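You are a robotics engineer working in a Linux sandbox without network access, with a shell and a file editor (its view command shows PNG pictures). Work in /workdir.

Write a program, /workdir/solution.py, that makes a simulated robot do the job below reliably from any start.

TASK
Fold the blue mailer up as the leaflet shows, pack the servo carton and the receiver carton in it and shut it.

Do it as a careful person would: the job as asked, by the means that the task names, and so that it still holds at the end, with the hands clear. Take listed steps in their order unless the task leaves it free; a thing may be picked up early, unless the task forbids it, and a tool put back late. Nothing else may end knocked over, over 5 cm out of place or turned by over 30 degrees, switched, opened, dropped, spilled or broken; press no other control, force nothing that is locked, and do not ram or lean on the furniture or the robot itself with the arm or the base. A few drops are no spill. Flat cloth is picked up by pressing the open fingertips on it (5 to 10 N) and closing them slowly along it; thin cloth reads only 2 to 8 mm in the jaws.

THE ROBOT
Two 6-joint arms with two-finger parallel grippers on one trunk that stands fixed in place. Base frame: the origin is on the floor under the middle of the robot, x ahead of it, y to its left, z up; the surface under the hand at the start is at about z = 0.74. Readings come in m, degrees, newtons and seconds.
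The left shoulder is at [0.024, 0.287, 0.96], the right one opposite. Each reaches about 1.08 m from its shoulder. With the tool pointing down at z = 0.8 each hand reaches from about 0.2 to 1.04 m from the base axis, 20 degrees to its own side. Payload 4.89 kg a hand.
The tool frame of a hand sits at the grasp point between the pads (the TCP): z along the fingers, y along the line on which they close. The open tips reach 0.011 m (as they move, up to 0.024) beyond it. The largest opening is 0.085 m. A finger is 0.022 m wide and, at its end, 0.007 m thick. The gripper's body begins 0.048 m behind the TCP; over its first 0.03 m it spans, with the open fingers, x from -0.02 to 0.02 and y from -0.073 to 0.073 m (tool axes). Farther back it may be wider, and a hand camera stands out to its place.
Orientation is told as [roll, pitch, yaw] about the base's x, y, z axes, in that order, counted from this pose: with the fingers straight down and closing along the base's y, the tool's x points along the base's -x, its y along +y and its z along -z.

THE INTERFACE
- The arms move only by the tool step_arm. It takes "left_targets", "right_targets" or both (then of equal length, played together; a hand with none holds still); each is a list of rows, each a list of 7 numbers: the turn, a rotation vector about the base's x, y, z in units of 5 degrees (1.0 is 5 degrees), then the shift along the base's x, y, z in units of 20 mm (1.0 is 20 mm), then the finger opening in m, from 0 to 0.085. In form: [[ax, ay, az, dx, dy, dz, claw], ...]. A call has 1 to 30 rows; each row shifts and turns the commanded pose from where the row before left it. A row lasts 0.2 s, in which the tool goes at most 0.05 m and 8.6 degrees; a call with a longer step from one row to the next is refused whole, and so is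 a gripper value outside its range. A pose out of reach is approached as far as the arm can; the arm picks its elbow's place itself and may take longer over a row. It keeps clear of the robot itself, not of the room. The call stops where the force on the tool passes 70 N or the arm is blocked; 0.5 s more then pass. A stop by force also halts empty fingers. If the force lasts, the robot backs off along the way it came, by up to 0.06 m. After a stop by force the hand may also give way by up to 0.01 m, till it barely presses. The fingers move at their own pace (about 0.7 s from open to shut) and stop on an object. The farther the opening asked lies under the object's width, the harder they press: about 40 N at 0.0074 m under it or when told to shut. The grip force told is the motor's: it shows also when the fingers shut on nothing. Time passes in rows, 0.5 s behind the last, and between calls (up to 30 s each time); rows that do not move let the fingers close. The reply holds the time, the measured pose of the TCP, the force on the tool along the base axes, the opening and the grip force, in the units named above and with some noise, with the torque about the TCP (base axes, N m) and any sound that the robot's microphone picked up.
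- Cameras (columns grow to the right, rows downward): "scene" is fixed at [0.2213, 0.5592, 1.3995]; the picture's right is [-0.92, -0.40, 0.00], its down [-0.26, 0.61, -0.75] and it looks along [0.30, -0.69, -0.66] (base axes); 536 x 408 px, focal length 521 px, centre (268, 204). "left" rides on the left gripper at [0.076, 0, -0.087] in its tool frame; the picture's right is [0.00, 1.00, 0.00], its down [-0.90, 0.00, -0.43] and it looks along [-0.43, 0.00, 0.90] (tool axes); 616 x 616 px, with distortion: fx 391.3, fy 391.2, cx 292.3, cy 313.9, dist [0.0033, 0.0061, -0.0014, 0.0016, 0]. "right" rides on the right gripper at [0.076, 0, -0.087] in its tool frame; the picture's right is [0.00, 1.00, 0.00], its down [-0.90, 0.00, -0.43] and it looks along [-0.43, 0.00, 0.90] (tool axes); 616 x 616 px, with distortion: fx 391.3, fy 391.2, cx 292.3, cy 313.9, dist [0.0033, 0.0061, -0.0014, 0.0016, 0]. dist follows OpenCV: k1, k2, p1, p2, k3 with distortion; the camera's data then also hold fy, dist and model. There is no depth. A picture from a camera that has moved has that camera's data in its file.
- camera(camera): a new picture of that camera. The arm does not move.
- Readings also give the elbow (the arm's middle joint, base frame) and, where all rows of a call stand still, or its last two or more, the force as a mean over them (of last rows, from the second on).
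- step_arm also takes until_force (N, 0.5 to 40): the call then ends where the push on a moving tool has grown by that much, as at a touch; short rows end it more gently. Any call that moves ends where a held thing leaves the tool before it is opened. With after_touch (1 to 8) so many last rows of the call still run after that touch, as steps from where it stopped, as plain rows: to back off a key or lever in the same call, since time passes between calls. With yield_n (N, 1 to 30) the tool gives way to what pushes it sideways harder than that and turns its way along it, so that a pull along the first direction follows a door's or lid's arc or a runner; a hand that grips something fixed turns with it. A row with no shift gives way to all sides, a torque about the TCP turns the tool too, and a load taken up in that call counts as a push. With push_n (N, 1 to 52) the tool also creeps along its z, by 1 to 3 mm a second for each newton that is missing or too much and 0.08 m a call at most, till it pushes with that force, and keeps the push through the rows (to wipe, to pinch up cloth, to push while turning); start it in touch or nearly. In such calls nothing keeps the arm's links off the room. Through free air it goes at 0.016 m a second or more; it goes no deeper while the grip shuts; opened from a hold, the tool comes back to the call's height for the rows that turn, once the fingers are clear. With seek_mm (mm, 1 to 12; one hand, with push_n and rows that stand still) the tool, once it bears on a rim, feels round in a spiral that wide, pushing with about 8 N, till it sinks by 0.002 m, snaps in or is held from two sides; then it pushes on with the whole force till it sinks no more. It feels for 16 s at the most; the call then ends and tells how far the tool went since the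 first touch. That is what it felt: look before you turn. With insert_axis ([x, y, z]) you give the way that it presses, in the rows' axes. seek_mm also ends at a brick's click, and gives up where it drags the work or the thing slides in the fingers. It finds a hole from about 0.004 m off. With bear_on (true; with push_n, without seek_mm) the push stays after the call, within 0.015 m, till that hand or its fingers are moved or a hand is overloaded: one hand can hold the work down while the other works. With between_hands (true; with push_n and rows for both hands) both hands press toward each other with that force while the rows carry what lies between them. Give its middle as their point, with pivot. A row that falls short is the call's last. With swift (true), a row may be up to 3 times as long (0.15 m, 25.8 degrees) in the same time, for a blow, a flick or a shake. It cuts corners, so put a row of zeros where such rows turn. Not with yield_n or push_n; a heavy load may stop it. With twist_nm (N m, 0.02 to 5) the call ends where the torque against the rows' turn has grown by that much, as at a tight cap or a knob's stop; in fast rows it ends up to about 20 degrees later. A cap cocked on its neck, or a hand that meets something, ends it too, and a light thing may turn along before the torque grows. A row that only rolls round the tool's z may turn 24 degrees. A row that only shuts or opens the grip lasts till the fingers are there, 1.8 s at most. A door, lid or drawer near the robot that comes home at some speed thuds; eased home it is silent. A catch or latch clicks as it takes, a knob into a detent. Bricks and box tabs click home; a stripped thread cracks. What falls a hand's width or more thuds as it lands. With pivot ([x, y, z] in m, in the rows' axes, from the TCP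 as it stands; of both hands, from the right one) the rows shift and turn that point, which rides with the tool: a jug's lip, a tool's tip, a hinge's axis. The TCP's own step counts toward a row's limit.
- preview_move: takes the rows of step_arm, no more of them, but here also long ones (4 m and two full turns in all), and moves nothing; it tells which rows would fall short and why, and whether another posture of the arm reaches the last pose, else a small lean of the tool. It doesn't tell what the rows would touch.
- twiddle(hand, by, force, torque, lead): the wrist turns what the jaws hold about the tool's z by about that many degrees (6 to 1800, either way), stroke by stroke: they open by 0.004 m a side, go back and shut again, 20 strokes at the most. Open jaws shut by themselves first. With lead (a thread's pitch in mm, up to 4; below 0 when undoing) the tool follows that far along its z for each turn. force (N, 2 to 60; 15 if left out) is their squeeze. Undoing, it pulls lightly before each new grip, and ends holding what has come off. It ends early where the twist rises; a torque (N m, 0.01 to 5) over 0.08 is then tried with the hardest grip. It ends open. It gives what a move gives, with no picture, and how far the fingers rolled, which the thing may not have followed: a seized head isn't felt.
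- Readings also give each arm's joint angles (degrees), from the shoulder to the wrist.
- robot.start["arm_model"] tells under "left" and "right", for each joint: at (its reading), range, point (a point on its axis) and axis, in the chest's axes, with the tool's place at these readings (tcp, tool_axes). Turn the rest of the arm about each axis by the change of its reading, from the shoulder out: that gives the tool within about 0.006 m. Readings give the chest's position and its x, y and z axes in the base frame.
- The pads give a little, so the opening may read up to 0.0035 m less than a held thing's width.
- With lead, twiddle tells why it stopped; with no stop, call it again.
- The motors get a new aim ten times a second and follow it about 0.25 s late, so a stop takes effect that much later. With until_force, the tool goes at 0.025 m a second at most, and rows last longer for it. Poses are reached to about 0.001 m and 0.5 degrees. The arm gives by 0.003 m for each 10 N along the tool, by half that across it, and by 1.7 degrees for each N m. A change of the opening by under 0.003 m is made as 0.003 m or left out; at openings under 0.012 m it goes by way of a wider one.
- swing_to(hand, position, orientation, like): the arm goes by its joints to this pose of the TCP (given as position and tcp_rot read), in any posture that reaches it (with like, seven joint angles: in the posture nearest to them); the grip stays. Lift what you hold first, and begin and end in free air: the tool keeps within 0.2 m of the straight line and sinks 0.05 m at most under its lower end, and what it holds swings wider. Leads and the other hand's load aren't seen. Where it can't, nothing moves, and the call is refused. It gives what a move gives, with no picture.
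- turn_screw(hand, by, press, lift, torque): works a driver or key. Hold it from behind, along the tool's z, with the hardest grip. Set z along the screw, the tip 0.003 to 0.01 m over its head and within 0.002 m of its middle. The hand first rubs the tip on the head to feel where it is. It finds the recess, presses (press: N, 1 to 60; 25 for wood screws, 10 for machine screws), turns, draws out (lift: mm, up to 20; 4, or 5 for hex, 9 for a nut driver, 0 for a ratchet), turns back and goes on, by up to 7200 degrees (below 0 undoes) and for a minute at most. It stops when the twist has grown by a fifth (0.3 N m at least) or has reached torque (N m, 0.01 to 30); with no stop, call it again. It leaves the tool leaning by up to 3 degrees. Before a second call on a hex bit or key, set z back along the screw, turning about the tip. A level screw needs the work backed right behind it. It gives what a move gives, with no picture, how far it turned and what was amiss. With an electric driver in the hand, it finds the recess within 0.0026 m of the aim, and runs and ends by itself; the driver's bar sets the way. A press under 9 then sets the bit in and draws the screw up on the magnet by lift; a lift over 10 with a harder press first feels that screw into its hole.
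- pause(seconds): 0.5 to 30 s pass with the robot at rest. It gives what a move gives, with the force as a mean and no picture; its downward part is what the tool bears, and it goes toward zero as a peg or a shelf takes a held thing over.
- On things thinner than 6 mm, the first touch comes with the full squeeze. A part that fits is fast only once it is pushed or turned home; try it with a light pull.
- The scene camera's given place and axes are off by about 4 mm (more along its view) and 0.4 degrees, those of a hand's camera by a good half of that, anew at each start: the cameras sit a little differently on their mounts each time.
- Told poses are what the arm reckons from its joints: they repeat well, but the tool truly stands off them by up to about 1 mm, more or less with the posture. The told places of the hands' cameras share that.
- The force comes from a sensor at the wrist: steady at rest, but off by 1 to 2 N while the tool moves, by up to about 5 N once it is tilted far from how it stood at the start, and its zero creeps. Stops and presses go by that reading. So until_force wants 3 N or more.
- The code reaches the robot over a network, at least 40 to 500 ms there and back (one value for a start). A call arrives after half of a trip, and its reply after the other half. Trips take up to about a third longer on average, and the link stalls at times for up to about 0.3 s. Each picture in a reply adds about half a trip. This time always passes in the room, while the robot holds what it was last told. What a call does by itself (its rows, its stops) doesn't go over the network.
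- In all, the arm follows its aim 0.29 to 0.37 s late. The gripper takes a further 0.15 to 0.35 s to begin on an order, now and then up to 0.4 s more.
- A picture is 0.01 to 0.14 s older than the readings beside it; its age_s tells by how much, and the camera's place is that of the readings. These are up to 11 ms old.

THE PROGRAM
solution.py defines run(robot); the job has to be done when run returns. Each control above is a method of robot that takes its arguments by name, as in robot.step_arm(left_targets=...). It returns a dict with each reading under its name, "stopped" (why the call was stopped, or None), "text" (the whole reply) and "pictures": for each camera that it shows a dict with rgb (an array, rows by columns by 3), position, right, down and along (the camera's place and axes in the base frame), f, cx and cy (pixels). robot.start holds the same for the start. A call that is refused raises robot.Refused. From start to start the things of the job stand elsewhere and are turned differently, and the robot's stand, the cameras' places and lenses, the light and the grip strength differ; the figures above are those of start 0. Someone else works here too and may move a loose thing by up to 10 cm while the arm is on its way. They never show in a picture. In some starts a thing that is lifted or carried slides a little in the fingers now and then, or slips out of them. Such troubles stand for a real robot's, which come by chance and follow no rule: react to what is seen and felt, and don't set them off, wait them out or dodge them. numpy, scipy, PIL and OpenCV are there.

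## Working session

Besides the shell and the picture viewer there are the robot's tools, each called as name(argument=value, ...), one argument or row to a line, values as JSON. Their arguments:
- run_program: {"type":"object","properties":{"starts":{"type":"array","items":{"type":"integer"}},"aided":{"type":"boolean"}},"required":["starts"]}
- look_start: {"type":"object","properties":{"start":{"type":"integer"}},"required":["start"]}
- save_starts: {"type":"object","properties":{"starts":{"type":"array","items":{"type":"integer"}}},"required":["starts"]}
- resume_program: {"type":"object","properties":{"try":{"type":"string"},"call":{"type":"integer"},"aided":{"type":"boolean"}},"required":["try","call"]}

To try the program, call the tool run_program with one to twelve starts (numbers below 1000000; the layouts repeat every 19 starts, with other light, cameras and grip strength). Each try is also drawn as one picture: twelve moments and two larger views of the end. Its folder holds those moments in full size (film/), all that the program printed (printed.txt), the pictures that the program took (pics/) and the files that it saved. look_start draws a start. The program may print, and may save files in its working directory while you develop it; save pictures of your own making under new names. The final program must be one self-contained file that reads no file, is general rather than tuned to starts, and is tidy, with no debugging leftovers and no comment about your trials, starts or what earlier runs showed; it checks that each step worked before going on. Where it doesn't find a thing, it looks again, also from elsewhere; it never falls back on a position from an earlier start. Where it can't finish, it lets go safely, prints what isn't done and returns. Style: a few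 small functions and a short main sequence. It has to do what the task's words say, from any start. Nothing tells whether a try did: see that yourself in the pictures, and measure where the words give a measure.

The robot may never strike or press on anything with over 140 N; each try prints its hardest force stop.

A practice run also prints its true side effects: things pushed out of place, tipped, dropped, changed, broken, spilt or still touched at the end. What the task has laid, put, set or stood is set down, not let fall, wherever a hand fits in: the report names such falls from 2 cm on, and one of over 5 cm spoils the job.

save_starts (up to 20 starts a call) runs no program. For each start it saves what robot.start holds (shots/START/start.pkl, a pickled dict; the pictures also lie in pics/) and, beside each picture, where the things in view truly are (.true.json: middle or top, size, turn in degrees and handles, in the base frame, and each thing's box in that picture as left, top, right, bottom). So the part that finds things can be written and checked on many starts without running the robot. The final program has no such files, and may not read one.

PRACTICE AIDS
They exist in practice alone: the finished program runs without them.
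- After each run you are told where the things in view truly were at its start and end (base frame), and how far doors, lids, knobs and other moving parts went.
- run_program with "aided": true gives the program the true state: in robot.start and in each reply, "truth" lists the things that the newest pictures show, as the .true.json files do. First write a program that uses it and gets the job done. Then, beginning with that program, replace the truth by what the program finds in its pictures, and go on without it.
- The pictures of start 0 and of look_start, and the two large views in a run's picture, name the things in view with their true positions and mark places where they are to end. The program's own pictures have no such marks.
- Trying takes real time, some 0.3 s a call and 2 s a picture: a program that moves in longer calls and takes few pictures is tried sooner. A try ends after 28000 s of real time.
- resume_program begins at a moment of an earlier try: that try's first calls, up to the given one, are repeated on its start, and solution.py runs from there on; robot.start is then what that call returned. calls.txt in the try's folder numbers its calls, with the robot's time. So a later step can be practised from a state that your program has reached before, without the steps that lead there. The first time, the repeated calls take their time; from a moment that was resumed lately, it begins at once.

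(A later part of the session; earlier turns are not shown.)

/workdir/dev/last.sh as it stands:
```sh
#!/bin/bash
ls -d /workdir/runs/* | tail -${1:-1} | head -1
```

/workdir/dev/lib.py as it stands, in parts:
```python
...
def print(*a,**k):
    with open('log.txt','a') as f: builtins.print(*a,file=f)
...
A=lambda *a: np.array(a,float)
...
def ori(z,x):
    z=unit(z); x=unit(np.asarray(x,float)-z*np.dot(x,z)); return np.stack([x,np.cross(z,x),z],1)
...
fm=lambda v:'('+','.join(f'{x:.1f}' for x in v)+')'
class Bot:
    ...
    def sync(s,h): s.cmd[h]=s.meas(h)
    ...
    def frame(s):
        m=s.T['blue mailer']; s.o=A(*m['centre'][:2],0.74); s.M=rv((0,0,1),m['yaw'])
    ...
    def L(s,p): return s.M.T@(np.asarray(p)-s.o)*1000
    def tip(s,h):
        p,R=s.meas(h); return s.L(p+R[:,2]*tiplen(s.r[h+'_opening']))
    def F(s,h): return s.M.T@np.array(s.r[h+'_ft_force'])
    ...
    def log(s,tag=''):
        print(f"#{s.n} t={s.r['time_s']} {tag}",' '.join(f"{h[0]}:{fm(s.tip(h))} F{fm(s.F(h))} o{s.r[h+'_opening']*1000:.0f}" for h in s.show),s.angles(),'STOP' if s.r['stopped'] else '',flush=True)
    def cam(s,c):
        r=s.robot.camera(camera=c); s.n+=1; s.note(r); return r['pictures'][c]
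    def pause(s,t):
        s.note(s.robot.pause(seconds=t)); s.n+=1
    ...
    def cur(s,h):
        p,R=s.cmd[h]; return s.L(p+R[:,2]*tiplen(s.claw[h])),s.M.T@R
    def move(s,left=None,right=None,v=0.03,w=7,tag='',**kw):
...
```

run_program(
  starts=[1],
  aided=true,
)

```text
start 1: the program ran to its end; ended at 125 s after 34 calls; force stops 0; side effects: spares box is still touched; picture: runs/011_start1/film.png
truly, at the start (base frame, m): blue mailer middle [0.58, -0.047, 0.741], turned -93.0 degrees; servo carton middle [0.626, 0.366, 0.749], turned -173.0 degrees; blue mailer inside top [0.584, -0.047, 0.743], turned -93.0 degrees; receiver carton middle [0.716, -0.247, 0.748], turned 23.0 degrees; blue mailer right inner wall middle [0.568, -0.245, 0.741], turned to 0.0 degrees (shut 90.0, open 0.0); blue mailer right wall top middle [0.57, -0.211, 0.741], turned to 0.0 degrees (shut 90.0, open 0.0); blue mailer right outer wall middle [0.572, -0.176, 0.741], turned to -0.0 degrees (shut 90.0, open 0.0); blue mailer right back ear middle [0.66, -0.172, 0.741], turned to 0.0 degrees (shut 90.0, open 0.0); blue mailer right front ear middle [0.487, -0.161, 0.741], turned to -0.0 degrees (shut 90.0, open 0.0); blue mailer left inner wall middle [0.592, 0.152, 0.741], turned to 0.0 degrees (shut 90.0, open 0.0); blue mailer right lid wing middle [0.748, -0.167, 0.741], turned to 0.0 degrees (shut 90.0, open 0.0); blue mailer left wall top middle [0.59, 0.118, 0.741], turned to 0.0 degrees (shut 90.0, open 0.0); blue mailer back wall middle [0.668, -0.052, 0.741], turned to -0.0 degrees (shut 90.0, open 0.0); blue mailer left outer wall middle [0.588, 0.083, 0.741], turned to -0.0 degrees (shut 90.0, open 0.0); blue mailer front wall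 middle [0.493, -0.041, 0.741], turned to 0.0 degrees (shut 90.0, open 0.0); blue mailer left front ear middle [0.501, 0.078, 0.741], turned to -0.0 degrees (shut 90.0, open 0.0)
truly, at the end (base frame, m): blue mailer middle [0.583, -0.047, 0.741], turned -93.0 degrees; servo carton middle [0.626, 0.366, 0.749], turned -173.0 degrees; blue mailer inside top [0.587, -0.047, 0.743], turned -93.0 degrees; receiver carton middle [0.716, -0.247, 0.748], turned 23.0 degrees; blue mailer left outer wall middle [0.589, 0.083, 0.742], turned to 0.1 degrees (shut 90.0, open 0.0); blue mailer front wall middle [0.495, -0.042, 0.742], turned to 0.0 degrees (shut 90.0, open 0.0); blue mailer left wall top middle [0.59, 0.118, 0.742], turned to -0.0 degrees (shut 90.0, open 0.0); blue mailer left back ear middle [0.675, 0.069, 0.742], turned to 0.0 degrees (shut 90.0, open 0.0); blue mailer left front ear middle [0.502, 0.077, 0.742], turned to 0.0 degrees (shut 90.0, open 0.0); blue mailer back wall middle [0.671, -0.051, 0.741], turned to 0.0 degrees (shut 90.0, open 0.0); blue mailer right front ear middle [0.49, -0.162, 0.742], turned to -0.0 degrees (shut 90.0, open 0.0); blue mailer left inner wall middle [0.592, 0.152, 0.742], turned to -0.0 degrees (shut 90.0, open 0.0); blue mailer right outer wall middle [0.576, -0.176, 0.742], turned to 0.2 degrees (shut 90.0, open 0.0); blue mailer left lid wing middle [0.762, 0.055, 0.741], turned to 0.0 degrees (shut 90.0, open 0.0); blue mailer lid middle [0.757, -0.055, 0.742], turned to -0.0 degrees (shut 90.0, open 0.0); blue mailer right wall top middle [0.575, -0.211, 0.742], turned to -0.0 degrees (shut 90.0, open 0.0)
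truly, parts that move: blue mailer right inner wall turns from 90 (shut) to 0 (open) degrees: 0 at the start, 0 to 0 on the way, -0 at the end; blue mailer right wall top turns from 90 (shut) to 0 (open) degrees: 0 at the start, 0 to 0 on the way, -0 at the end; blue mailer right outer wall turns from 90 (shut) to 0 (open) degrees: -0 at the start, -0 to 0.3 on the way, 0.2 at the end; blue mailer right back ear turns from 90 (shut) to 0 (open) degrees: 0 at the start, 0 to 0 on the way, -0 at the end; blue mailer right front ear turns from 90 (shut) to 0 (open) degrees: -0 at the start, -0 to -0 on the way, -0 at the end; blue mailer left inner wall turns from 90 (shut) to 0 (open) degrees: 0 at the start, 0 to 0 on the way, -0 at the end; blue mailer right lid wing turns from 90 (shut) to 0 (open) degrees: 0 at the start, 0 to 0 on the way, 0 at the end; blue mailer left wall top turns from 90 (shut) to 0 (open) degrees: 0 at the start, 0 to 0 on the way, -0 at the end
```

```bash
cd /workdir; tail -n +5 $(dev/last.sh)/log.txt
```

```text
#5 t=11.1  l:(-59.8,0.6,4.1) F(0.1,-7.0,30.2) o0 r:(29.4,-131.3,-0.5) F(0.2,0.0,-0.1) o0  |M0,0,1 y-93 t0 STOP
#6 t=12.9  l:(-59.8,1.0,4.1) F(-0.1,-5.6,29.4) o0 r:(30.5,-124.8,-0.6) F(0.0,-4.6,2.4) o0  |M-0,1,1 y-93 t0 
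#7 t=15.2  l:(-59.9,1.9,4.2) F(0.1,-3.7,29.2) o0 r:(30.9,-117.9,19.7) F(0.0,-0.3,-0.6) o0  |M-0,2,1 y-93 t0 
#9 t=16.7  l:(-59.9,1.9,4.2) F(-0.0,-3.5,29.1) o0 r:(30.3,-113.5,29.9) F(0.1,0.0,-0.3) o0  |M-0,2,1 y-93 t0 
#11 t=18.6  r:(30.4,-109.1,25.0) F(0.3,0.1,0.4) o0  |M-0,2,1 y-93 t0 
#12 t=20.4  r:(30.3,-99.3,24.7) F(0.3,-0.2,0.5) o0  |M-0,2,1 y-93 t0 
#13 t=22.1  r:(30.9,-89.2,24.5) F(0.6,-0.2,0.1) o0  |M-0,2,1 y-93 t0 
#14 t=23.9  r:(30.6,-79.2,24.9) F(0.2,-0.2,-0.1) o0  |M-0,2,1 y-93 t0 
#15 t=27.2  r:(30.7,-124.3,24.6) F(0.4,0.2,-0.2) o0  |M-0,2,1 y-93 t0 
#16 t=32.9  r:(30.8,-124.3,24.6) F(0.3,0.3,-0.1) o0  |M-0,2,1 y-93 t0 
#17 t=36.1  r:(30.9,-79.7,24.5) F(-0.1,-0.4,0.0) o0  |M-0,2,1 y-93 t0 
#18 t=37.8  r:(31.0,-70.9,25.0) F(0.5,-0.7,-0.2) o0  |M-0,2,1 y-93 t0 
#19 t=39.4  r:(30.8,-65.0,24.8) F(0.0,-0.4,-0.1) o0  |M-0,2,1 y-93 t0 
#20 t=41.4  r:(30.7,-65.6,40.0) F(0.3,-0.1,-0.2) o0  |M-0,2,1 y-93 t0 
#21 t=45.3  r:(31.6,-123.5,24.5) F(0.2,0.2,-0.3) o0  |M-0,2,1 y-93 t0 
#22 t=51.0  r:(31.6,-123.5,24.4) F(0.3,0.3,0.0) o0  |M-0,2,1 y-93 t0 
#23 t=76.6  r:(31.6,-123.5,24.4) F(0.3,0.3,-0.2) o0  |M-0,3,1 y-93 t0 
#24 t=80.3  r:(30.7,-68.7,33.6) F(0.4,-0.2,0.2) o0  |M-0,3,1 y-93 t0 
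#25 t=82.3  r:(30.7,-58.8,49.4) F(0.1,-0.1,-0.3) o0  |M-0,3,1 y-93 t0 
#26 t=84.0  r:(30.2,-53.7,48.9) F(0.4,-0.3,0.0) o0  |M-0,3,1 y-93 t0 
#27 t=85.6  r:(30.6,-48.6,49.0) F(0.0,-0.6,-0.2) o0  |M-0,3,1 y-93 t0 
#28 t=87.2  r:(30.6,-43.5,49.2) F(0.4,-0.5,-0.3) o0  |M-0,3,1 y-93 t0 
#29 t=88.7  r:(30.9,-38.1,48.8) F(0.2,-0.2,0.2) o0  |M-0,3,1 y-93 t0 
#32 t=93.5  r:(29.9,-113.7,49.3) F(-0.0,0.2,0.1) o0  |M-0,3,1 y-93 t0 
#33 t=99.2  r:(29.9,-113.7,49.3) F(-0.3,-0.0,0.1) o0  |M-0,3,1 y-93 t0 
#34 t=124.8  r:(29.9,-113.7,49.3) F(-0.0,0.1,0.1) o0  |M-0,3,1 y-93 t0 
#34 t=124.8  l:(-60.1,2.6,4.3) F(-0.1,-2.0,28.7) o0  |M-0,3,1 y-93 t0 
```

```bash
cd /workdir; cat > solution.py <<'E'
import sys; sys.path.insert(0,'/workdir/dev')
from lib import *
def run(robot):
    b=Bot(robot); b.frame(); P=b.pose; b.verbose=False
    Rl=ori((0.7,0,-1),(0,-1,0)); Rr=ori((0,0,-1),(1,0,0))
    b.move(left=P((-60,0,60),Rl),right=P((30,-130,60),Rr))
    b.move(left=P((-60,0,15),Rl),right=P((30,-130,10),Rr))
    b.move(left=P((-60,0,-5),Rl),until_force=5,v=0.002)
    p,_=b.cur('left')
    b.move(left=[P(p,Rl)]*5,push_n=45,bear_on=True,insert_axis=[0,0,-1])
    T=lambda a:(0,np.sin(np.radians(a)),-np.cos(np.radians(a)))
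    for name,Rr,off,o in (('back0',ori(T(0),(1,0,0)),6.5,0),('back-8',ori(T(-8),(1,0,0)),6.5,0),('back+5',ori(T(5),(1,0,0)),6.5,0),('pad+4',ori(T(4),(1,0,0)),-42.5,0.085),
              ('corner',ori(T(0),(1,-1,0)),12,0),('side0',ori(T(0),(0,-1,0)),11,0),('side-5',ori(T(-5),(0,-1,0)),11,0)):
        b.frame(); y0=-119-off-4; zt=-np.sin(np.radians(4))*0 + (3 if o else 0)
        b.sync('right'); b.move(right=P((35,y0,15),Rr,o)); b.pause(0.5); b.sync('right')
        b.move(right=P((35,y0,10),Rr,o)); f0=b.F('right')
        b.move(right=P((35,y0,-5),Rr,o),until_force=4,v=0.002)
        p,_=b.cur('right'); z=p[2]-0.5; y=y0
        S=lambda: '%.1f,%.1f:%.1f,%.1f,%.1f'%(*b.tip('right')[1:],*(b.F('right')-f0)[1:],b.T['blue mailer front wall']['now'])
        out=[]
        for k in range(14):
            y+=0.7; b.move(right=[P((35,y,z),Rr,o)]*2); out.append(S())
            if (b.F('right')-f0)[1]<-7 or b.tip('right')[2]>z+1.7: break
        print(name,'z',round(z,1),' '.join(out[-6:])); out=[]
        for k in range(1,7):
            b.move(right=[P((35,y+(k*1.2)**2/125,z+1.2*k),Rr,o)]*2); out.append(S())
        print('   up',' '.join(out)); b.cam('right')
        b.move(right=P((35,y0-3,z+8),Rr,o))
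        b.move(right=P((35,-95-off,z+15),Rr,o)); b.move(right=P((35,-105-(0 if not o else -43),z+3),Rr,o),v=0.004); b.move(right=P((35,-105,z+15),Rr,o))
E
```

```text
(no output)
```

run_program(
  starts=[1],
  aided=true,
)

```text
start 1: the program ran to its end; ended at 228 s after 179 calls; force stops 0; side effects: spares box is still touched; picture: runs/012_start1/film.png
truly, at the start (base frame, m): blue mailer middle [0.58, -0.047, 0.741], turned -93.0 degrees; servo carton middle [0.626, 0.366, 0.749], turned -173.0 degrees; blue mailer inside top [0.584, -0.047, 0.743], turned -93.0 degrees; receiver carton middle [0.716, -0.247, 0.748], turned 23.0 degrees; blue mailer right inner wall middle [0.568, -0.245, 0.741], turned to 0.0 degrees (shut 90.0, open 0.0); blue mailer right wall top middle [0.57, -0.211, 0.741], turned to 0.0 degrees (shut 90.0, open 0.0); blue mailer right outer wall middle [0.572, -0.176, 0.741], turned to -0.0 degrees (shut 90.0, open 0.0); blue mailer right back ear middle [0.66, -0.172, 0.741], turned to 0.0 degrees (shut 90.0, open 0.0); blue mailer right front ear middle [0.487, -0.161, 0.741], turned to -0.0 degrees (shut 90.0, open 0.0); blue mailer left inner wall middle [0.592, 0.152, 0.741], turned to 0.0 degrees (shut 90.0, open 0.0); blue mailer right lid wing middle [0.748, -0.167, 0.741], turned to 0.0 degrees (shut 90.0, open 0.0); blue mailer left wall top middle [0.59, 0.118, 0.741], turned to 0.0 degrees (shut 90.0, open 0.0); blue mailer back wall middle [0.668, -0.052, 0.741], turned to -0.0 degrees (shut 90.0, open 0.0); blue mailer left outer wall middle [0.588, 0.083, 0.741], turned to -0.0 degrees (shut 90.0, open 0.0); blue mailer front wall middle [0.493, -0.041, 0.741], turned to 0.0 degrees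 (shut 90.0, open 0.0); blue mailer left front ear middle [0.501, 0.078, 0.741], turned to -0.0 degrees (shut 90.0, open 0.0)
truly, at the end (base frame, m): blue mailer middle [0.585, -0.047, 0.741], turned -92.0 degrees; servo carton middle [0.626, 0.366, 0.749], turned -173.0 degrees; blue mailer inside top [0.589, -0.047, 0.743], turned -92.0 degrees; receiver carton middle [0.716, -0.247, 0.748], turned 23.0 degrees; blue mailer front wall middle [0.498, -0.044, 0.741], turned to 0.0 degrees (shut 90.0, open 0.0); blue mailer left outer wall middle [0.59, 0.083, 0.742], turned to 0.2 degrees (shut 90.0, open 0.0); blue mailer left wall top middle [0.591, 0.118, 0.742], turned to -0.0 degrees (shut 90.0, open 0.0); blue mailer right front ear middle [0.495, -0.164, 0.742], turned to -0.0 degrees (shut 90.0, open 0.0); blue mailer left back ear middle [0.676, 0.07, 0.742], turned to 0.1 degrees (shut 90.0, open 0.0); blue mailer left front ear middle [0.503, 0.076, 0.742], turned to 0.1 degrees (shut 90.0, open 0.0); blue mailer back wall middle [0.674, -0.05, 0.741], turned to 0.0 degrees (shut 90.0, open 0.0); blue mailer left inner wall middle [0.593, 0.152, 0.742], turned to -0.0 degrees (shut 90.0, open 0.0); blue mailer right outer wall middle [0.581, -0.177, 0.741], turned to -0.0 degrees (shut 90.0, open 0.0); blue mailer right wall top middle [0.579, -0.212, 0.742], turned to -0.0 degrees (shut 90.0, open 0.0); blue mailer left lid wing middle [0.764, 0.057, 0.742], turned to 0.0 degrees (shut 90.0, open 0.0); blue mailer lid middle [0.76, -0.053, 0.742], turned to -0.0 degrees (shut 90.0, open 0.0)
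truly, parts that move: blue mailer right inner wall turns from 90 (shut) to 0 (open) degrees: 0 at the start, 0 to 0 on the way, -0 at the end; blue mailer right wall top turns from 90 (shut) to 0 (open) degrees: 0 at the start, 0 to 0 on the way, -0 at the end; blue mailer right outer wall turns from 90 (shut) to 0 (open) degrees: -0 at the start, -0 to -0 on the way, -0 at the end; blue mailer right back ear turns from 90 (shut) to 0 (open) degrees: 0 at the start, 0 to 0 on the way, -0 at the end; blue mailer right front ear turns from 90 (shut) to 0 (open) degrees: -0 at the start, -0 to -0 on the way, -0 at the end; blue mailer left inner wall turns from 90 (shut) to 0 (open) degrees: 0 at the start, 0 to 0 on the way, -0 at the end; blue mailer right lid wing turns from 90 (shut) to 0 (open) degrees: 0 at the start, 0 to 0 on the way, 0 at the end; blue mailer left wall top turns from 90 (shut) to 0 (open) degrees: 0 at the start, 0 to 0 on the way, -0 at the end
```

```bash
cd /workdir; cat $(dev/last.sh)/log.txt
```

```text
back0 z -1.0 -125.4,-0.7:-1.6,1.0,0.0 -125.1,-0.7:-3.6,1.6,0.0 -125.1,-0.7:-3.6,1.4,0.0 -124.7,-0.6:-6.0,1.9,0.0 -124.5,-0.6:-6.6,2.1,0.0 -123.9,-0.5:-8.8,2.5,0.0
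   up -123.9,-0.5:-6.4,-0.1,0.0 -123.8,0.1:-6.0,-1.4,0.9 -123.6,1.4:-5.9,-1.4,1.8 -123.1,2.8:-5.6,-1.5,3.0 -122.9,3.8:-5.3,-2.0,4.1 -122.9,4.9:-5.1,-2.1,5.1
back-8 z -0.7 -126.5,-0.1:-1.8,2.0,0.0 -126.0,-0.1:-1.9,1.9,0.0 -126.0,-0.1:-2.0,2.0,0.0 -125.6,-0.2:-4.1,2.7,0.0 -125.5,-0.2:-5.1,2.5,0.0 -125.2,-0.1:-7.2,3.1,0.0
   up -124.9,-0.1:-6.8,0.8,0.1 -124.9,0.4:-6.4,-0.4,0.5 -124.7,1.6:-6.0,-0.5,1.7 -124.5,3.0:-6.2,-0.9,3.0 -124.3,4.3:-5.9,-1.4,4.1 -124.2,5.6:-5.3,-1.3,5.3
back+5 z -0.8 -127.3,-0.1:-1.3,1.2,0.0 -126.0,-0.2:-1.4,1.1,0.0 -125.7,-0.3:-1.2,1.2,0.0 -125.5,-0.3:-1.6,1.5,0.0 -123.9,-0.3:-1.4,1.4,0.0 -123.7,1.1:-2.2,4.3,0.0
   up -123.7,1.4:-1.9,2.3,0.0 -123.2,2.0:-0.6,0.3,0.0 -122.8,2.4:-0.4,-0.7,0.0 -123.2,4.1:-0.4,-0.6,0.0 -122.4,5.5:-0.4,-0.9,0.0 -122.8,6.4:-0.2,-0.5,0.0
pad+4 z 2.1 -76.8,3.1:-1.4,1.8,0.0 -76.6,2.9:-3.7,2.3,0.0 -76.6,2.9:-3.9,2.3,0.0 -76.4,2.7:-7.0,3.0,0.0 -76.3,2.7:-7.0,3.0,0.0 -76.1,2.4:-9.7,3.7,0.0
   up -75.9,2.5:-9.5,1.9,0.0 -75.6,2.9:-8.9,0.0,0.3 -75.6,5.1:-5.7,-0.8,1.9 -75.5,5.7:-5.8,-1.0,2.6 -75.4,7.0:-5.5,-1.2,3.8 -75.4,8.3:-5.9,-1.4,4.9
corner z -0.9 -131.8,-0.6:-1.1,1.0,0.0 -131.6,-0.6:-1.7,1.2,0.0 -131.1,-0.7:-3.5,1.9,0.0 -130.8,-0.7:-4.6,1.7,0.0 -130.7,-0.7:-4.9,1.6,0.0 -130.4,-0.6:-7.0,2.4,0.0
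   up -130.1,-0.5:-6.8,-0.1,0.1 -130.4,0.1:-5.0,-1.1,0.6 -130.0,1.6:-6.0,-1.6,1.9 -130.0,2.8:-6.1,-1.8,3.0 -130.1,3.5:-6.1,-2.1,3.9 -129.7,4.7:-5.9,-2.0,4.8
side0 z -0.8 -130.8,-0.5:-1.4,2.3,0.0 -129.9,-0.6:-2.7,2.6,0.0 -130.0,-0.6:-4.7,2.7,0.0 -130.0,-0.6:-4.7,2.8,0.0 -129.9,-0.6:-7.0,3.6,0.0 -129.7,-0.6:-9.5,4.1,0.0
   up -129.6,-0.6:-9.0,1.7,0.0 -129.5,-0.0:-6.0,-0.5,0.5 -129.1,1.2:-5.5,-0.6,1.6 -129.3,2.3:-5.4,-1.0,2.6 -129.1,3.2:-5.3,-1.1,3.5 -129.0,4.1:-5.3,-1.6,4.2
side-5 z -0.1 -132.5,0.4:-1.0,1.8,0.0 -131.2,0.3:0.6,1.5,0.0 -131.1,0.4:-1.3,1.9,0.0 -131.1,0.4:-2.3,2.0,0.0 -131.0,0.4:-4.7,2.9,0.0 -130.9,0.5:-7.8,3.7,0.0
   up -130.7,0.5:-7.2,1.2,0.1 -130.7,1.2:-4.3,-1.0,0.7 -130.6,2.6:-6.3,-0.9,1.9 -130.3,4.0:-6.9,-1.4,3.1 -130.3,4.5:-4.8,-1.5,3.5 -128.8,7.2:0.0,-0.7,1.1
```

```bash
cd /workdir; cat > solution.py <<'E'
import sys; sys.path.insert(0,'/workdir/dev')
from lib import *
T=lambda a:(0,np.sin(np.radians(a)),-np.cos(np.radians(a)))
def run(robot):
    b=Bot(robot); b.frame(); P=b.pose
    Rl=ori((0.7,0,-1),(0,-1,0)); Rr=ori(T(-8),(1,0,0))
    b.move(left=P((-60,0,60),Rl),right=P((35,-130,60),Rr))
    b.move(left=P((-60,0,15),Rl),right=P((35,-130,10),Rr))
    b.move(left=P((-60,0,-5),Rl),until_force=5,v=0.002)
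    p,_=b.cur('left')
    b.move(left=[P(p,Rl)]*5,push_n=45,bear_on=True,insert_axis=[0,0,-1])
    b.show=('right',)
    b.move(right=P((35,-130,-5),Rr),until_force=4,v=0.002)
    p,_=b.cur('right')
    b.move(right=[P((35,-123.5,p[2]-0.7),Rr)]*2,v=0.002)
    p,_=b.cur('right')
    def arc(a):
        t=np.radians(a); return p+A(0,62.5*(1-np.cos(t))-1.5*np.sin(t),62.5*np.sin(t))
    b.move(right=[P(arc(a),Rr) for a in (1,3,6,10)])
    for a in range(20,70,10): b.move(right=[P(arc(a),Rr) for a in (a-5,a,a)])
    b.cam('right')
    b.move(right=[P((35,-135,50),Rr)]*3,v=0.01); b.pause(5); b.log()
    Rr=ori(T(0),(0,-1,0))
    b.move(right=[P((35,-140,12),Rr)],v=0.01)
    for y,z in ((-110,12),(-95,20),(-80,30),(-69,40)):
        b.move(right=[P((35,y,z),Rr)]*3,v=0.005)
    b.move(right=[P((35,-125,40),Rr)]*3,v=0.01); b.pause(5); b.log(); b.pause(25); b.log()
    for y,z in ((-69,45),(-58,50),(-48,50)):
        b.move(right=[P((35,y,z),Rr)]*3,v=0.005)
    b.move(right=[P((35,-115,45),Rr)]*3,v=0.01); b.pause(5); b.log()
    for y,z in ((-69,45),(-48,50),(-38,45),(-28,40),(-22,35)):
        b.move(right=[P((35,y,z),Rr)]*3,v=0.005)
    b.cam('right');b.cam('scene')
    b.move(right=[P((35,-48,50),Rr),P((35,-100,50),Rr)],v=0.01); b.pause(5); b.log(); b.pause(25); b.log()
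    b.show=('left',); b.log()
E
```

```text
(no output)
```

run_program(
  starts=[1],
  aided=true,
)

```text
start 1: the program ran to its end; ended at 138 s after 38 calls; force stops 0; side effects: spares box is still touched; picture: runs/013_start1/film.png
truly, at the start (base frame, m): blue mailer middle [0.58, -0.047, 0.741], turned -93.0 degrees; servo carton middle [0.626, 0.366, 0.749], turned -173.0 degrees; blue mailer inside top [0.584, -0.047, 0.743], turned -93.0 degrees; receiver carton middle [0.716, -0.247, 0.748], turned 23.0 degrees; blue mailer right inner wall middle [0.568, -0.245, 0.741], turned to 0.0 degrees (shut 90.0, open 0.0); blue mailer right wall top middle [0.57, -0.211, 0.741], turned to 0.0 degrees (shut 90.0, open 0.0); blue mailer right outer wall middle [0.572, -0.176, 0.741], turned to -0.0 degrees (shut 90.0, open 0.0); blue mailer right back ear middle [0.66, -0.172, 0.741], turned to 0.0 degrees (shut 90.0, open 0.0); blue mailer right front ear middle [0.487, -0.161, 0.741], turned to -0.0 degrees (shut 90.0, open 0.0); blue mailer left inner wall middle [0.592, 0.152, 0.741], turned to 0.0 degrees (shut 90.0, open 0.0); blue mailer right lid wing middle [0.748, -0.167, 0.741], turned to 0.0 degrees (shut 90.0, open 0.0); blue mailer left wall top middle [0.59, 0.118, 0.741], turned to 0.0 degrees (shut 90.0, open 0.0); blue mailer back wall middle [0.668, -0.052, 0.741], turned to -0.0 degrees (shut 90.0, open 0.0); blue mailer left outer wall middle [0.588, 0.083, 0.741], turned to -0.0 degrees (shut 90.0, open 0.0); blue mailer front wall middle [0.493, -0.041, 0.741], turned to 0.0 degrees (shut 90.0, open 0.0); blue mailer left front ear middle [0.501, 0.078, 0.741], turned to -0.0 degrees (shut 90.0, open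 0.0)
truly, at the end (base frame, m): blue mailer middle [0.582, -0.047, 0.741], turned -94.0 degrees; servo carton middle [0.626, 0.366, 0.749], turned -173.0 degrees; blue mailer inside top [0.586, -0.047, 0.743], turned -94.0 degrees; receiver carton middle [0.716, -0.247, 0.748], turned 23.0 degrees; blue mailer left outer wall middle [0.59, 0.083, 0.742], turned to 0.1 degrees (shut 90.0, open 0.0); blue mailer front wall middle [0.494, -0.041, 0.742], turned to 0.2 degrees (shut 90.0, open 0.0); blue mailer left wall top middle [0.592, 0.118, 0.742], turned to -0.0 degrees (shut 90.0, open 0.0); blue mailer left back ear middle [0.676, 0.068, 0.742], turned to 0.1 degrees (shut 90.0, open 0.0); blue mailer left front ear middle [0.503, 0.078, 0.742], turned to 0.0 degrees (shut 90.0, open 0.0); blue mailer right front ear middle [0.488, -0.161, 0.742], turned to -0.0 degrees (shut 90.0, open 0.0); blue mailer back wall middle [0.67, -0.052, 0.741], turned to 0.0 degrees (shut 90.0, open 0.0); blue mailer left inner wall middle [0.594, 0.152, 0.742], turned to -0.0 degrees (shut 90.0, open 0.0); blue mailer right outer wall middle [0.574, -0.176, 0.741], turned to -0.0 degrees (shut 90.0, open 0.0); blue mailer right wall top middle [0.572, -0.211, 0.742], turned to -0.0 degrees (shut 90.0, open 0.0); blue mailer left lid wing middle [0.763, 0.053, 0.741], turned to 0.0 degrees (shut 90.0, open 0.0); blue mailer lid middle [0.756, -0.058, 0.742], turned to -0.0 degrees (shut 90.0, open 0.0)
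truly, parts that move: blue mailer right inner wall turns from 90 (shut) to 0 (open) degrees: 0 at the start, 0 to 0 on the way, -0 at the end; blue mailer right wall top turns from 90 (shut) to 0 (open) degrees: 0 at the start, 0 to 0 on the way, -0 at the end; blue mailer right outer wall turns from 90 (shut) to 0 (open) degrees: -0 at the start, -0 to -0 on the way, -0 at the end; blue mailer right back ear turns from 90 (shut) to 0 (open) degrees: 0 at the start, 0 to 0 on the way, -0 at the end; blue mailer right front ear turns from 90 (shut) to 0 (open) degrees: -0 at the start, -0 to -0 on the way, -0 at the end; blue mailer left inner wall turns from 90 (shut) to 0 (open) degrees: 0 at the start, 0 to 0 on the way, -0 at the end; blue mailer right lid wing turns from 90 (shut) to 0 (open) degrees: 0 at the start, 0 to 0 on the way, 0 at the end; blue mailer left wall top turns from 90 (shut) to 0 (open) degrees: 0 at the start, 0 to 0 on the way, -0 at the end
```

```bash
cd /workdir; tail -n +5 $(dev/last.sh)/log.txt
```

```text
#5 t=11.0  r:(35.6,-130.7,-0.2) F(0.8,-1.4,2.1) o0  |M0,0,1 y-93 t0 STOP
#6 t=12.9  r:(34.9,-125.5,-0.1) F(-0.5,-5.5,2.6) o0  |M0,0,1 y-93 t0 
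#7 t=15.4  r:(34.9,-122.3,9.4) F(-0.2,-0.3,-0.2) o0  |M-0,1,1 y-93 t0 
#8 t=16.8  r:(34.9,-119.6,19.9) F(-0.3,-0.1,-0.5) o0  |M-0,1,1 y-93 t0 
#9 t=18.3  r:(34.2,-115.1,29.5) F(0.1,-0.1,0.0) o0  |M-0,1,1 y-93 t0 
#10 t=19.8  r:(34.1,-109.2,38.3) F(0.0,-0.4,-0.3) o0  |M-0,1,1 y-93 t0 
#11 t=21.2  r:(35.0,-101.6,46.2) F(0.0,-0.7,-0.3) o0  |M-0,1,1 y-93 t0 
#12 t=22.6  r:(35.5,-93.3,52.8) F(-0.1,-0.6,0.0) o0  |M-0,1,1 y-93 t0 
#14 t=25.1  r:(35.4,-134.8,49.4) F(0.2,0.0,0.5) o0  |M-0,1,1 y-93 t0 
#15 t=30.8  r:(35.4,-134.8,49.3) F(0.3,0.1,0.4) o0  |M-0,1,1 y-93 t0 
#16 t=34.2  r:(35.4,-138.7,11.4) F(-0.0,0.1,0.3) o0  |M-0,1,1 y-93 t0 
#17 t=36.9  r:(35.0,-108.7,11.1) F(0.5,0.0,0.3) o0  |M-0,1,1 y-93 t0 
#18 t=38.9  r:(35.0,-93.9,19.9) F(0.2,-0.5,-0.4) o0  |M-0,1,1 y-93 t0 
#19 t=41.0  r:(35.4,-79.1,29.5) F(0.0,-0.1,-0.2) o0  |M-0,1,1 y-93 t0 
#20 t=42.9  r:(35.6,-68.1,39.6) F(0.4,0.0,-0.4) o0  |M-0,1,1 y-93 t0 
#21 t=45.3  r:(35.0,-123.9,39.7) F(0.2,0.1,-0.1) o0  |M-0,1,1 y-93 t0 
#22 t=51.0  r:(35.0,-123.9,39.7) F(0.3,0.1,-0.1) o0  |M-0,1,1 y-93 t0 
#23 t=76.7  r:(35.0,-123.9,39.6) F(0.3,-0.1,0.0) o0  |M-0,2,1 y-94 t0 
#24 t=80.3  r:(34.9,-67.5,44.1) F(0.2,-0.3,0.2) o0  |M-0,2,1 y-94 t0 
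#25 t=82.2  r:(34.7,-56.4,49.2) F(0.4,-0.2,-0.1) o0  |M-0,2,1 y-94 t0 
#26 t=83.8  r:(34.9,-46.4,49.5) F(0.7,-0.4,0.2) o0  |M-0,2,1 y-94 t0 
#27 t=86.4  r:(34.3,-113.3,44.5) F(0.2,0.3,0.2) o0  |M-0,2,1 y-94 t0 
#28 t=92.1  r:(34.4,-113.3,44.5) F(0.2,0.3,0.2) o0  |M-0,2,1 y-94 t0 
#29 t=95.4  r:(34.0,-67.9,44.2) F(0.5,-0.8,0.4) o0  |M-0,2,1 y-94 t0 
#30 t=97.6  r:(34.1,-47.0,49.6) F(0.1,-0.4,0.0) o0  |M-0,2,1 y-94 t0 
#31 t=99.4  r:(34.6,-37.3,44.6) F(0.1,-0.5,0.1) o0  |M-0,2,1 y-94 t0 
#32 t=101.3  r:(33.8,-26.5,39.1) F(0.3,-0.4,0.4) o0  |M-0,2,1 y-94 t0 
#33 t=102.9  r:(34.9,-20.5,34.2) F(0.2,-0.4,0.0) o0  |M-0,2,1 y-94 t0 
#36 t=106.3  r:(34.2,-98.8,49.2) F(0.4,0.1,0.3) o0  |M-0,2,1 y-94 t0 
#37 t=112.0  r:(34.3,-98.7,49.2) F(0.3,0.2,0.4) o0  |M-0,2,1 y-94 t0 
#38 t=137.7  r:(34.3,-98.7,49.2) F(0.3,0.3,0.2) o0  |M-0,2,1 y-94 t0 
#38 t=137.7  l:(-59.4,3.6,4.1) F(0.3,-3.3,42.7) o0  |M-0,2,1 y-94 t0 
```

```bash
cd /workdir; cat > solution.py <<'E'
import sys; sys.path.insert(0,'/workdir/dev')
from lib import *
T=lambda a:(0,np.sin(np.radians(a)),-np.cos(np.radians(a)))
def run(robot):
    b=Bot(robot); b.frame(); P=b.pose; b.verbose=False
    Rl=ori((0.7,0,-1),(0,-1,0)); Rr=ori(T(-8),(1,0,0))
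    b.move(left=P((-60,0,60),Rl),right=P((35,-130,60),Rr))
    b.move(left=P((-60,0,15),Rl),right=P((35,-130,10),Rr))
    b.move(left=P((-60,0,-5),Rl),until_force=5,v=0.002)
    p,_=b.cur('left')
    b.move(left=[P(p,Rl)]*5,push_n=45,bear_on=True,insert_axis=[0,0,-1])
    b.show=('right',)
    for lean,N,mode,step in ((8,8,'push',1),(8,8,'pos',1),(8,12,'push',1),(8,12,'pos',2),(15,8,'push',1),(15,12,'push',2),(25,10,'push',1),(4,10,'push',1),(15,8,'pos',2)):
        b.frame(); Rr=ori(T(-lean),(1,0,0))
        b.sync('right'); b.move(right=P((35,-130,8),Rr)); f0=b.F('right')
        b.move(right=P((35,-130,-5),Rr),until_force=4,v=0.002)
        p,_=b.cur('right'); z=p[2]
        S=lambda: '%.1f,%.1f:%.1f,%.1f,%.1f'%(*b.tip('right')[1:],*(b.F('right')-f0)[1:],b.T['blue mailer front wall']['now'])
        b.move(right=[P((35,-127,z-0.5),Rr)],v=0.002); out=[S()]
        ax=list(b.M@A(0,1,0))
        if mode=='push':
            p,_=b.cur('right'); b.move(right=[P(p,Rr)]*5,push_n=N,insert_axis=ax); out.append(S())
            p,_=b.cur('right'); b.move(right=[P(p+A(0,0,8),Rr)],v=step/1000,push_n=N,insert_axis=ax); out.append(S())
        else:
            y=-127
            for k in range(6):
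                e=N+1.5+(b.F('right')-f0)[1]
                if e<1: break
                y+=min(e/3.5,2); b.move(right=[P((35,y,z-0.5),Rr)]*2)
            out.append(S())
            b.move(right=[P((35,y+0.5,z+8),Rr)],v=step/1000); out.append(S())
        print(lean,N,mode,step,' '.join(out),fm(b.L(b.T['blue mailer']['centre'])),fm(b.F('left')))
        b.sync('right'); b.move(right=P((35,-133,z+10),Rr))
        b.move(right=P((35,-105,z+15),Rr)); b.move(right=P((35,-105,z+3),Rr),v=0.004); b.move(right=P((35,-105,z+15),Rr))
E
```

```text
(no output)
```

run_program(
  starts=[1],
  aided=true,
)

```text
start 1: the program ran to its end; ended at 139 s after 94 calls; force stops 0; side effects: spares box is still touched; picture: runs/014_start1/film.png
truly, at the start (base frame, m): blue mailer middle [0.58, -0.047, 0.741], turned -93.0 degrees; servo carton middle [0.626, 0.366, 0.749], turned -173.0 degrees; blue mailer inside top [0.584, -0.047, 0.743], turned -93.0 degrees; receiver carton middle [0.716, -0.247, 0.748], turned 23.0 degrees; blue mailer right inner wall middle [0.568, -0.245, 0.741], turned to 0.0 degrees (shut 90.0, open 0.0); blue mailer right wall top middle [0.57, -0.211, 0.741], turned to 0.0 degrees (shut 90.0, open 0.0); blue mailer right outer wall middle [0.572, -0.176, 0.741], turned to -0.0 degrees (shut 90.0, open 0.0); blue mailer right back ear middle [0.66, -0.172, 0.741], turned to 0.0 degrees (shut 90.0, open 0.0); blue mailer right front ear middle [0.487, -0.161, 0.741], turned to -0.0 degrees (shut 90.0, open 0.0); blue mailer left inner wall middle [0.592, 0.152, 0.741], turned to 0.0 degrees (shut 90.0, open 0.0); blue mailer right lid wing middle [0.748, -0.167, 0.741], turned to 0.0 degrees (shut 90.0, open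 0.0); blue mailer left wall top middle [0.59, 0.118, 0.741], turned to 0.0 degrees (shut 90.0, open 0.0); blue mailer back wall middle [0.668, -0.052, 0.741], turned to -0.0 degrees (shut 90.0, open 0.0); blue mailer left outer wall middle [0.588, 0.083, 0.741], turned to -0.0 degrees (shut 90.0, open 0.0); blue mailer front wall middle [0.493, -0.041, 0.741], turned to 0.0 degrees (shut 90.0, open 0.0); blue mailer left front ear middle [0.501, 0.078, 0.741], turned to -0.0 degrees (shut 90.0, open 0.0)
truly, at the end (base frame, m): blue mailer middle [0.588, -0.047, 0.741], turned -90.0 degrees; servo carton middle [0.626, 0.366, 0.749], turned -173.0 degrees; blue mailer inside top [0.592, -0.047, 0.743], turned -90.0 degrees; receiver carton middle [0.716, -0.247, 0.748], turned 23.0 degrees; blue mailer front wall middle [0.501, -0.046, 0.742], turned to 0.3 degrees (shut 90.0, open 0.0); blue mailer left outer wall middle [0.589, 0.083, 0.742], turned to 0.1 degrees (shut 90.0, open 0.0); blue mailer left wall top middle [0.59, 0.118, 0.742], turned to -0.0 degrees (shut 90.0, open 0.0); blue mailer right front ear middle [0.501, -0.166, 0.742], turned to -0.0 degrees (shut 90.0, open 0.0); blue mailer left back ear middle [0.676, 0.073, 0.742], turned to 0.1 degrees (shut 90.0, open 0.0); blue mailer left front ear middle [0.503, 0.074, 0.742], turned to 0.0 degrees (shut 90.0, open 0.0); blue mailer back wall middle [0.677, -0.047, 0.742], turned to 0.0 degrees (shut 90.0, open 0.0); blue mailer left inner wall middle [0.59, 0.153, 0.742], turned to -0.0 degrees (shut 90.0, open 0.0); blue mailer right outer wall middle [0.587, -0.177, 0.742], turned to 0.4 degrees (shut 90.0, open 0.0); blue mailer right wall top middle [0.587, -0.211, 0.742], turned to -0.0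 degrees (shut 90.0, open 0.0); blue mailer left lid wing middle [0.764, 0.062, 0.742], turned to 0.0 degrees (shut 90.0, open 0.0); blue mailer lid middle [0.763, -0.048, 0.742], turned to -0.1 degrees (shut 90.0, open 0.0)
truly, parts that move: blue mailer right inner wall turns from 90 (shut) to 0 (open) degrees: 0 at the start, 0 to 0 on the way, -0 at the end; blue mailer right wall top turns from 90 (shut) to 0 (open) degrees: 0 at the start, 0 to 0 on the way, -0 at the end; blue mailer right outer wall turns from 90 (shut) to 0 (open) degrees: -0 at the start, -0 to 0.4 on the way, 0.4 at the end; blue mailer right back ear turns from 90 (shut) to 0 (open) degrees: 0 at the start, 0 to 0 on the way, 0 at the end; blue mailer right front ear turns from 90 (shut) to 0 (open) degrees: -0 at the start, -0 to -0 on the way, -0 at the end; blue mailer left inner wall turns from 90 (shut) to 0 (open) degrees: 0 at the start, 0 to 0 on the way, -0 at the end; blue mailer right lid wing turns from 90 (shut) to 0 (open) degrees: 0 at the start, 0 to 0 on the way, 0 at the end; blue mailer left wall top turns from 90 (shut) to 0 (open) degrees: 0 at the start, 0 to 0 on the way, -0 at the end
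```

```bash
cd /workdir; cat $(dev/last.sh)/log.txt
```

```text
8 8 push 1 -127.0,-0.1:-0.4,2.2,0.0 -125.2,-0.2:-6.4,3.5,0.0 -123.4,5.7:-6.2,-1.3,5.1 (-0.1,2.0,1.0) (-0.2,-8.2,43.7)
8 8 pos 1 -128.5,-0.1:-1.9,1.9,0.6 -124.7,-0.1:-10.0,3.7,0.5 -123.8,6.0:-7.3,-1.8,6.1 (-0.1,1.0,1.0) (-0.2,-5.4,43.0)
8 12 push 1 -126.6,-0.1:-2.2,1.9,0.3 -124.9,-0.1:-10.5,4.3,0.2 -122.3,6.0:-9.9,-1.2,5.6 (-0.1,2.0,1.0) (-1.6,-4.0,44.7)
8 12 pos 2 -128.5,-0.1:-1.8,2.3,0.5 -124.6,-0.1:-12.6,4.3,0.5 -123.7,6.6:-8.2,-1.4,6.5 (-0.0,1.0,1.0) (-1.2,-2.3,44.3)
15 8 push 1 -127.1,0.5:-0.9,1.7,0.3 -125.7,0.5:-5.8,3.4,0.2 -124.7,6.4:-6.6,-1.5,5.8 (0.0,0.0,1.0) (-1.0,-1.8,44.1)
15 12 push 2 -127.8,0.1:-0.9,2.4,0.6 -125.2,0.2:-10.2,5.3,0.5 -123.7,5.8:-10.2,-0.9,5.6 (-0.0,1.0,1.0) (0.8,0.9,44.1)
25 10 push 1 -127.4,1.4:-1.5,2.5,0.0 -126.1,1.5:-8.7,4.5,0.0 -124.8,7.3:-8.0,-1.2,5.4 (0.0,0.0,1.0) (0.5,1.6,43.4)
4 10 push 1 -127.6,-0.3:-1.4,3.2,0.6 -125.6,-0.4:-9.6,5.1,0.5 -123.9,5.8:-9.8,-0.5,6.1 (0.0,0.0,1.0) (0.6,2.3,43.6)
15 8 pos 2 -128.3,0.3:-1.6,2.2,0.5 -125.2,0.5:-9.0,4.1,0.4 -124.7,6.4:-6.5,-2.0,6.1 (0.0,0.0,1.0) (0.3,2.0,43.4)
```

```bash
cd /workdir; cat > solution.py <<'E'
import sys; sys.path.insert(0,'/workdir/dev')
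from lib import *
T=lambda a:(0,np.sin(np.radians(a)),-np.cos(np.radians(a)))
def run(robot):
    b=Bot(robot); b.frame(); P=b.pose
    Rl=ori((0.7,0,-1),(0,-1,0)); Rr=ori(T(-10),(1,0,0))
    b.move(left=P((-60,0,60),Rl),right=P((35,-130,60),Rr))
    b.move(left=P((-60,0,15),Rl),right=P((35,-130,10),Rr))
    b.move(left=P((-60,0,-5),Rl),until_force=5,v=0.002)
    p,_=b.cur('left')
    b.move(left=[P(p,Rl)]*5,push_n=45,bear_on=True,insert_axis=[0,0,-1])
    b.show=('right',)
    b.move(right=P((35,-130,-5),Rr),until_force=4,v=0.002)
    p,_=b.cur('right'); z=p[2]; ax=list(b.M@A(0,1,0))
    b.move(right=[P((35,-127,z-0.5),Rr)],v=0.002)
    p,_=b.cur('right'); b.move(right=[P(p,Rr)]*5,push_n=10,insert_axis=ax)
    p,_=b.cur('right'); b.move(right=[P(p+A(0,0,20),Rr)],v=0.002,push_n=10,insert_axis=ax)
    q,_=b.cur('right')
    def arc(a):
        t=np.radians(a); return p+A(0,62.5*(1-np.cos(t))-1.5*np.sin(t)+2.5,62.5*np.sin(t))
    for a in range(30,70,10): b.move(right=[P(arc(a),Rr) for a in (a-5,a,a)])
    b.cam('right')
    b.move(right=[P((35,-135,50),Rr)]*3,v=0.01); b.pause(5); b.log()
    Rr=ori(T(0),(0,-1,0))
    b.move(right=[P((35,-140,12),Rr)],v=0.01)
    for y,z in ((-110,12),(-95,20),(-80,30),(-69,40)):
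        b.move(right=[P((35,y,z),Rr)]*3,v=0.005)
    b.move(right=[P((35,-125,40),Rr)]*3,v=0.01); b.pause(5); b.log(); b.pause(25); b.log()
    for y,z in ((-69,45),(-58,50),(-48,50)):
        b.move(right=[P((35,y,z),Rr)]*3,v=0.005)
    b.move(right=[P((35,-115,45),Rr)]*3,v=0.01); b.pause(5); b.log()
    for y,z in ((-69,45),(-48,50),(-38,45),(-28,40),(-22,35)):
        b.move(right=[P((35,y,z),Rr)]*3,v=0.005)
    b.cam('right');b.cam('scene')
    b.move(right=[P((35,-48,50),Rr),P((35,-100,50),Rr)],v=0.01); b.pause(5); b.log(); b.pause(25); b.log()
    b.show=('left',); b.log()
E
```

```text
(no output)
```

run_program(
  starts=[1],
  aided=true,
)

```text
start 1: the program ran to its end; ended at 139 s after 38 calls; force stops 0; side effects: spares box is still touched; picture: runs/015_start1/film.png
truly, at the start (base frame, m): blue mailer middle [0.58, -0.047, 0.741], turned -93.0 degrees; servo carton middle [0.626, 0.366, 0.749], turned -173.0 degrees; blue mailer inside top [0.584, -0.047, 0.743], turned -93.0 degrees; receiver carton middle [0.716, -0.247, 0.748], turned 23.0 degrees; blue mailer right inner wall middle [0.568, -0.245, 0.741], turned to 0.0 degrees (shut 90.0, open 0.0); blue mailer right wall top middle [0.57, -0.211, 0.741], turned to 0.0 degrees (shut 90.0, open 0.0); blue mailer right outer wall middle [0.572, -0.176, 0.741], turned to -0.0 degrees (shut 90.0, open 0.0); blue mailer right back ear middle [0.66, -0.172, 0.741], turned to 0.0 degrees (shut 90.0, open 0.0); blue mailer right front ear middle [0.487, -0.161, 0.741], turned to -0.0 degrees (shut 90.0, open 0.0); blue mailer left inner wall middle [0.592, 0.152, 0.741], turned to 0.0 degrees (shut 90.0, open 0.0); blue mailer right lid wing middle [0.748, -0.167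, 0.741], turned to 0.0 degrees (shut 90.0, open 0.0); blue mailer left wall top middle [0.59, 0.118, 0.741], turned to 0.0 degrees (shut 90.0, open 0.0); blue mailer back wall middle [0.668, -0.052, 0.741], turned to -0.0 degrees (shut 90.0, open 0.0); blue mailer left outer wall middle [0.588, 0.083, 0.741], turned to -0.0 degrees (shut 90.0, open 0.0); blue mailer front wall middle [0.493, -0.041, 0.741], turned to 0.0 degrees (shut 90.0, open 0.0); blue mailer left front ear middle [0.501, 0.078, 0.741], turned to -0.0 degrees (shut 90.0, open 0.0)
truly, at the end (base frame, m): blue mailer middle [0.583, -0.047, 0.741], turned -93.0 degrees; servo carton middle [0.626, 0.366, 0.749], turned -173.0 degrees; blue mailer inside top [0.587, -0.047, 0.743], turned -93.0 degrees; receiver carton middle [0.716, -0.247, 0.748], turned 23.0 degrees; blue mailer left outer wall middle [0.59, 0.083, 0.742], turned to 0.1 degrees (shut 90.0, open 0.0); blue mailer front wall middle [0.496, -0.042, 0.742], turned to 0.1 degrees (shut 90.0, open 0.0); blue mailer left wall top middle [0.591, 0.118, 0.742], turned to -0.0 degrees (shut 90.0, open 0.0); blue mailer left back ear middle [0.676, 0.069, 0.742], turned to 0.1 degrees (shut 90.0, open 0.0); blue mailer left front ear middle [0.503, 0.077, 0.742], turned to 0.0 degrees (shut 90.0, open 0.0); blue mailer right front ear middle [0.491, -0.162, 0.742], turned to -0.0 degrees (shut 90.0, open 0.0); blue mailer back wall middle [0.671, -0.051, 0.741], turned to 0.0 degrees (shut 90.0, open 0.0); blue mailer left inner wall middle [0.593, 0.152, 0.742], turned to -0.0 degrees (shut 90.0, open 0.0); blue mailer right outer wall middle [0.577, -0.177, 0.742], turned to 0.3 degrees (shut 90.0, open 0.0); blue mailer left lid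 wing middle [0.763, 0.055, 0.741], turned to 0.0 degrees (shut 90.0, open 0.0); blue mailer right wall top middle [0.575, -0.211, 0.742], turned to -0.0 degrees (shut 90.0, open 0.0); blue mailer lid middle [0.758, -0.055, 0.742], turned to -0.0 degrees (shut 90.0, open 0.0)
truly, parts that move: blue mailer right inner wall turns from 90 (shut) to 0 (open) degrees: 0 at the start, 0 to 0 on the way, -0 at the end; blue mailer right wall top turns from 90 (shut) to 0 (open) degrees: 0 at the start, 0 to 0 on the way, -0 at the end; blue mailer right outer wall turns from 90 (shut) to 0 (open) degrees: -0 at the start, -0 to 0.4 on the way, 0.3 at the end; blue mailer right back ear turns from 90 (shut) to 0 (open) degrees: 0 at the start, 0 to 0 on the way, -0 at the end; blue mailer right front ear turns from 90 (shut) to 0 (open) degrees: -0 at the start, -0 to -0 on the way, -0 at the end; blue mailer left inner wall turns from 90 (shut) to 0 (open) degrees: 0 at the start, 0 to 0 on the way, -0 at the end; blue mailer right lid wing turns from 90 (shut) to 0 (open) degrees: 0 at the start, 0 to 0 on the way, 0 at the end; blue mailer left wall top turns from 90 (shut) to 0 (open) degrees: 0 at the start, 0 to 0 on the way, -0 at the end
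```

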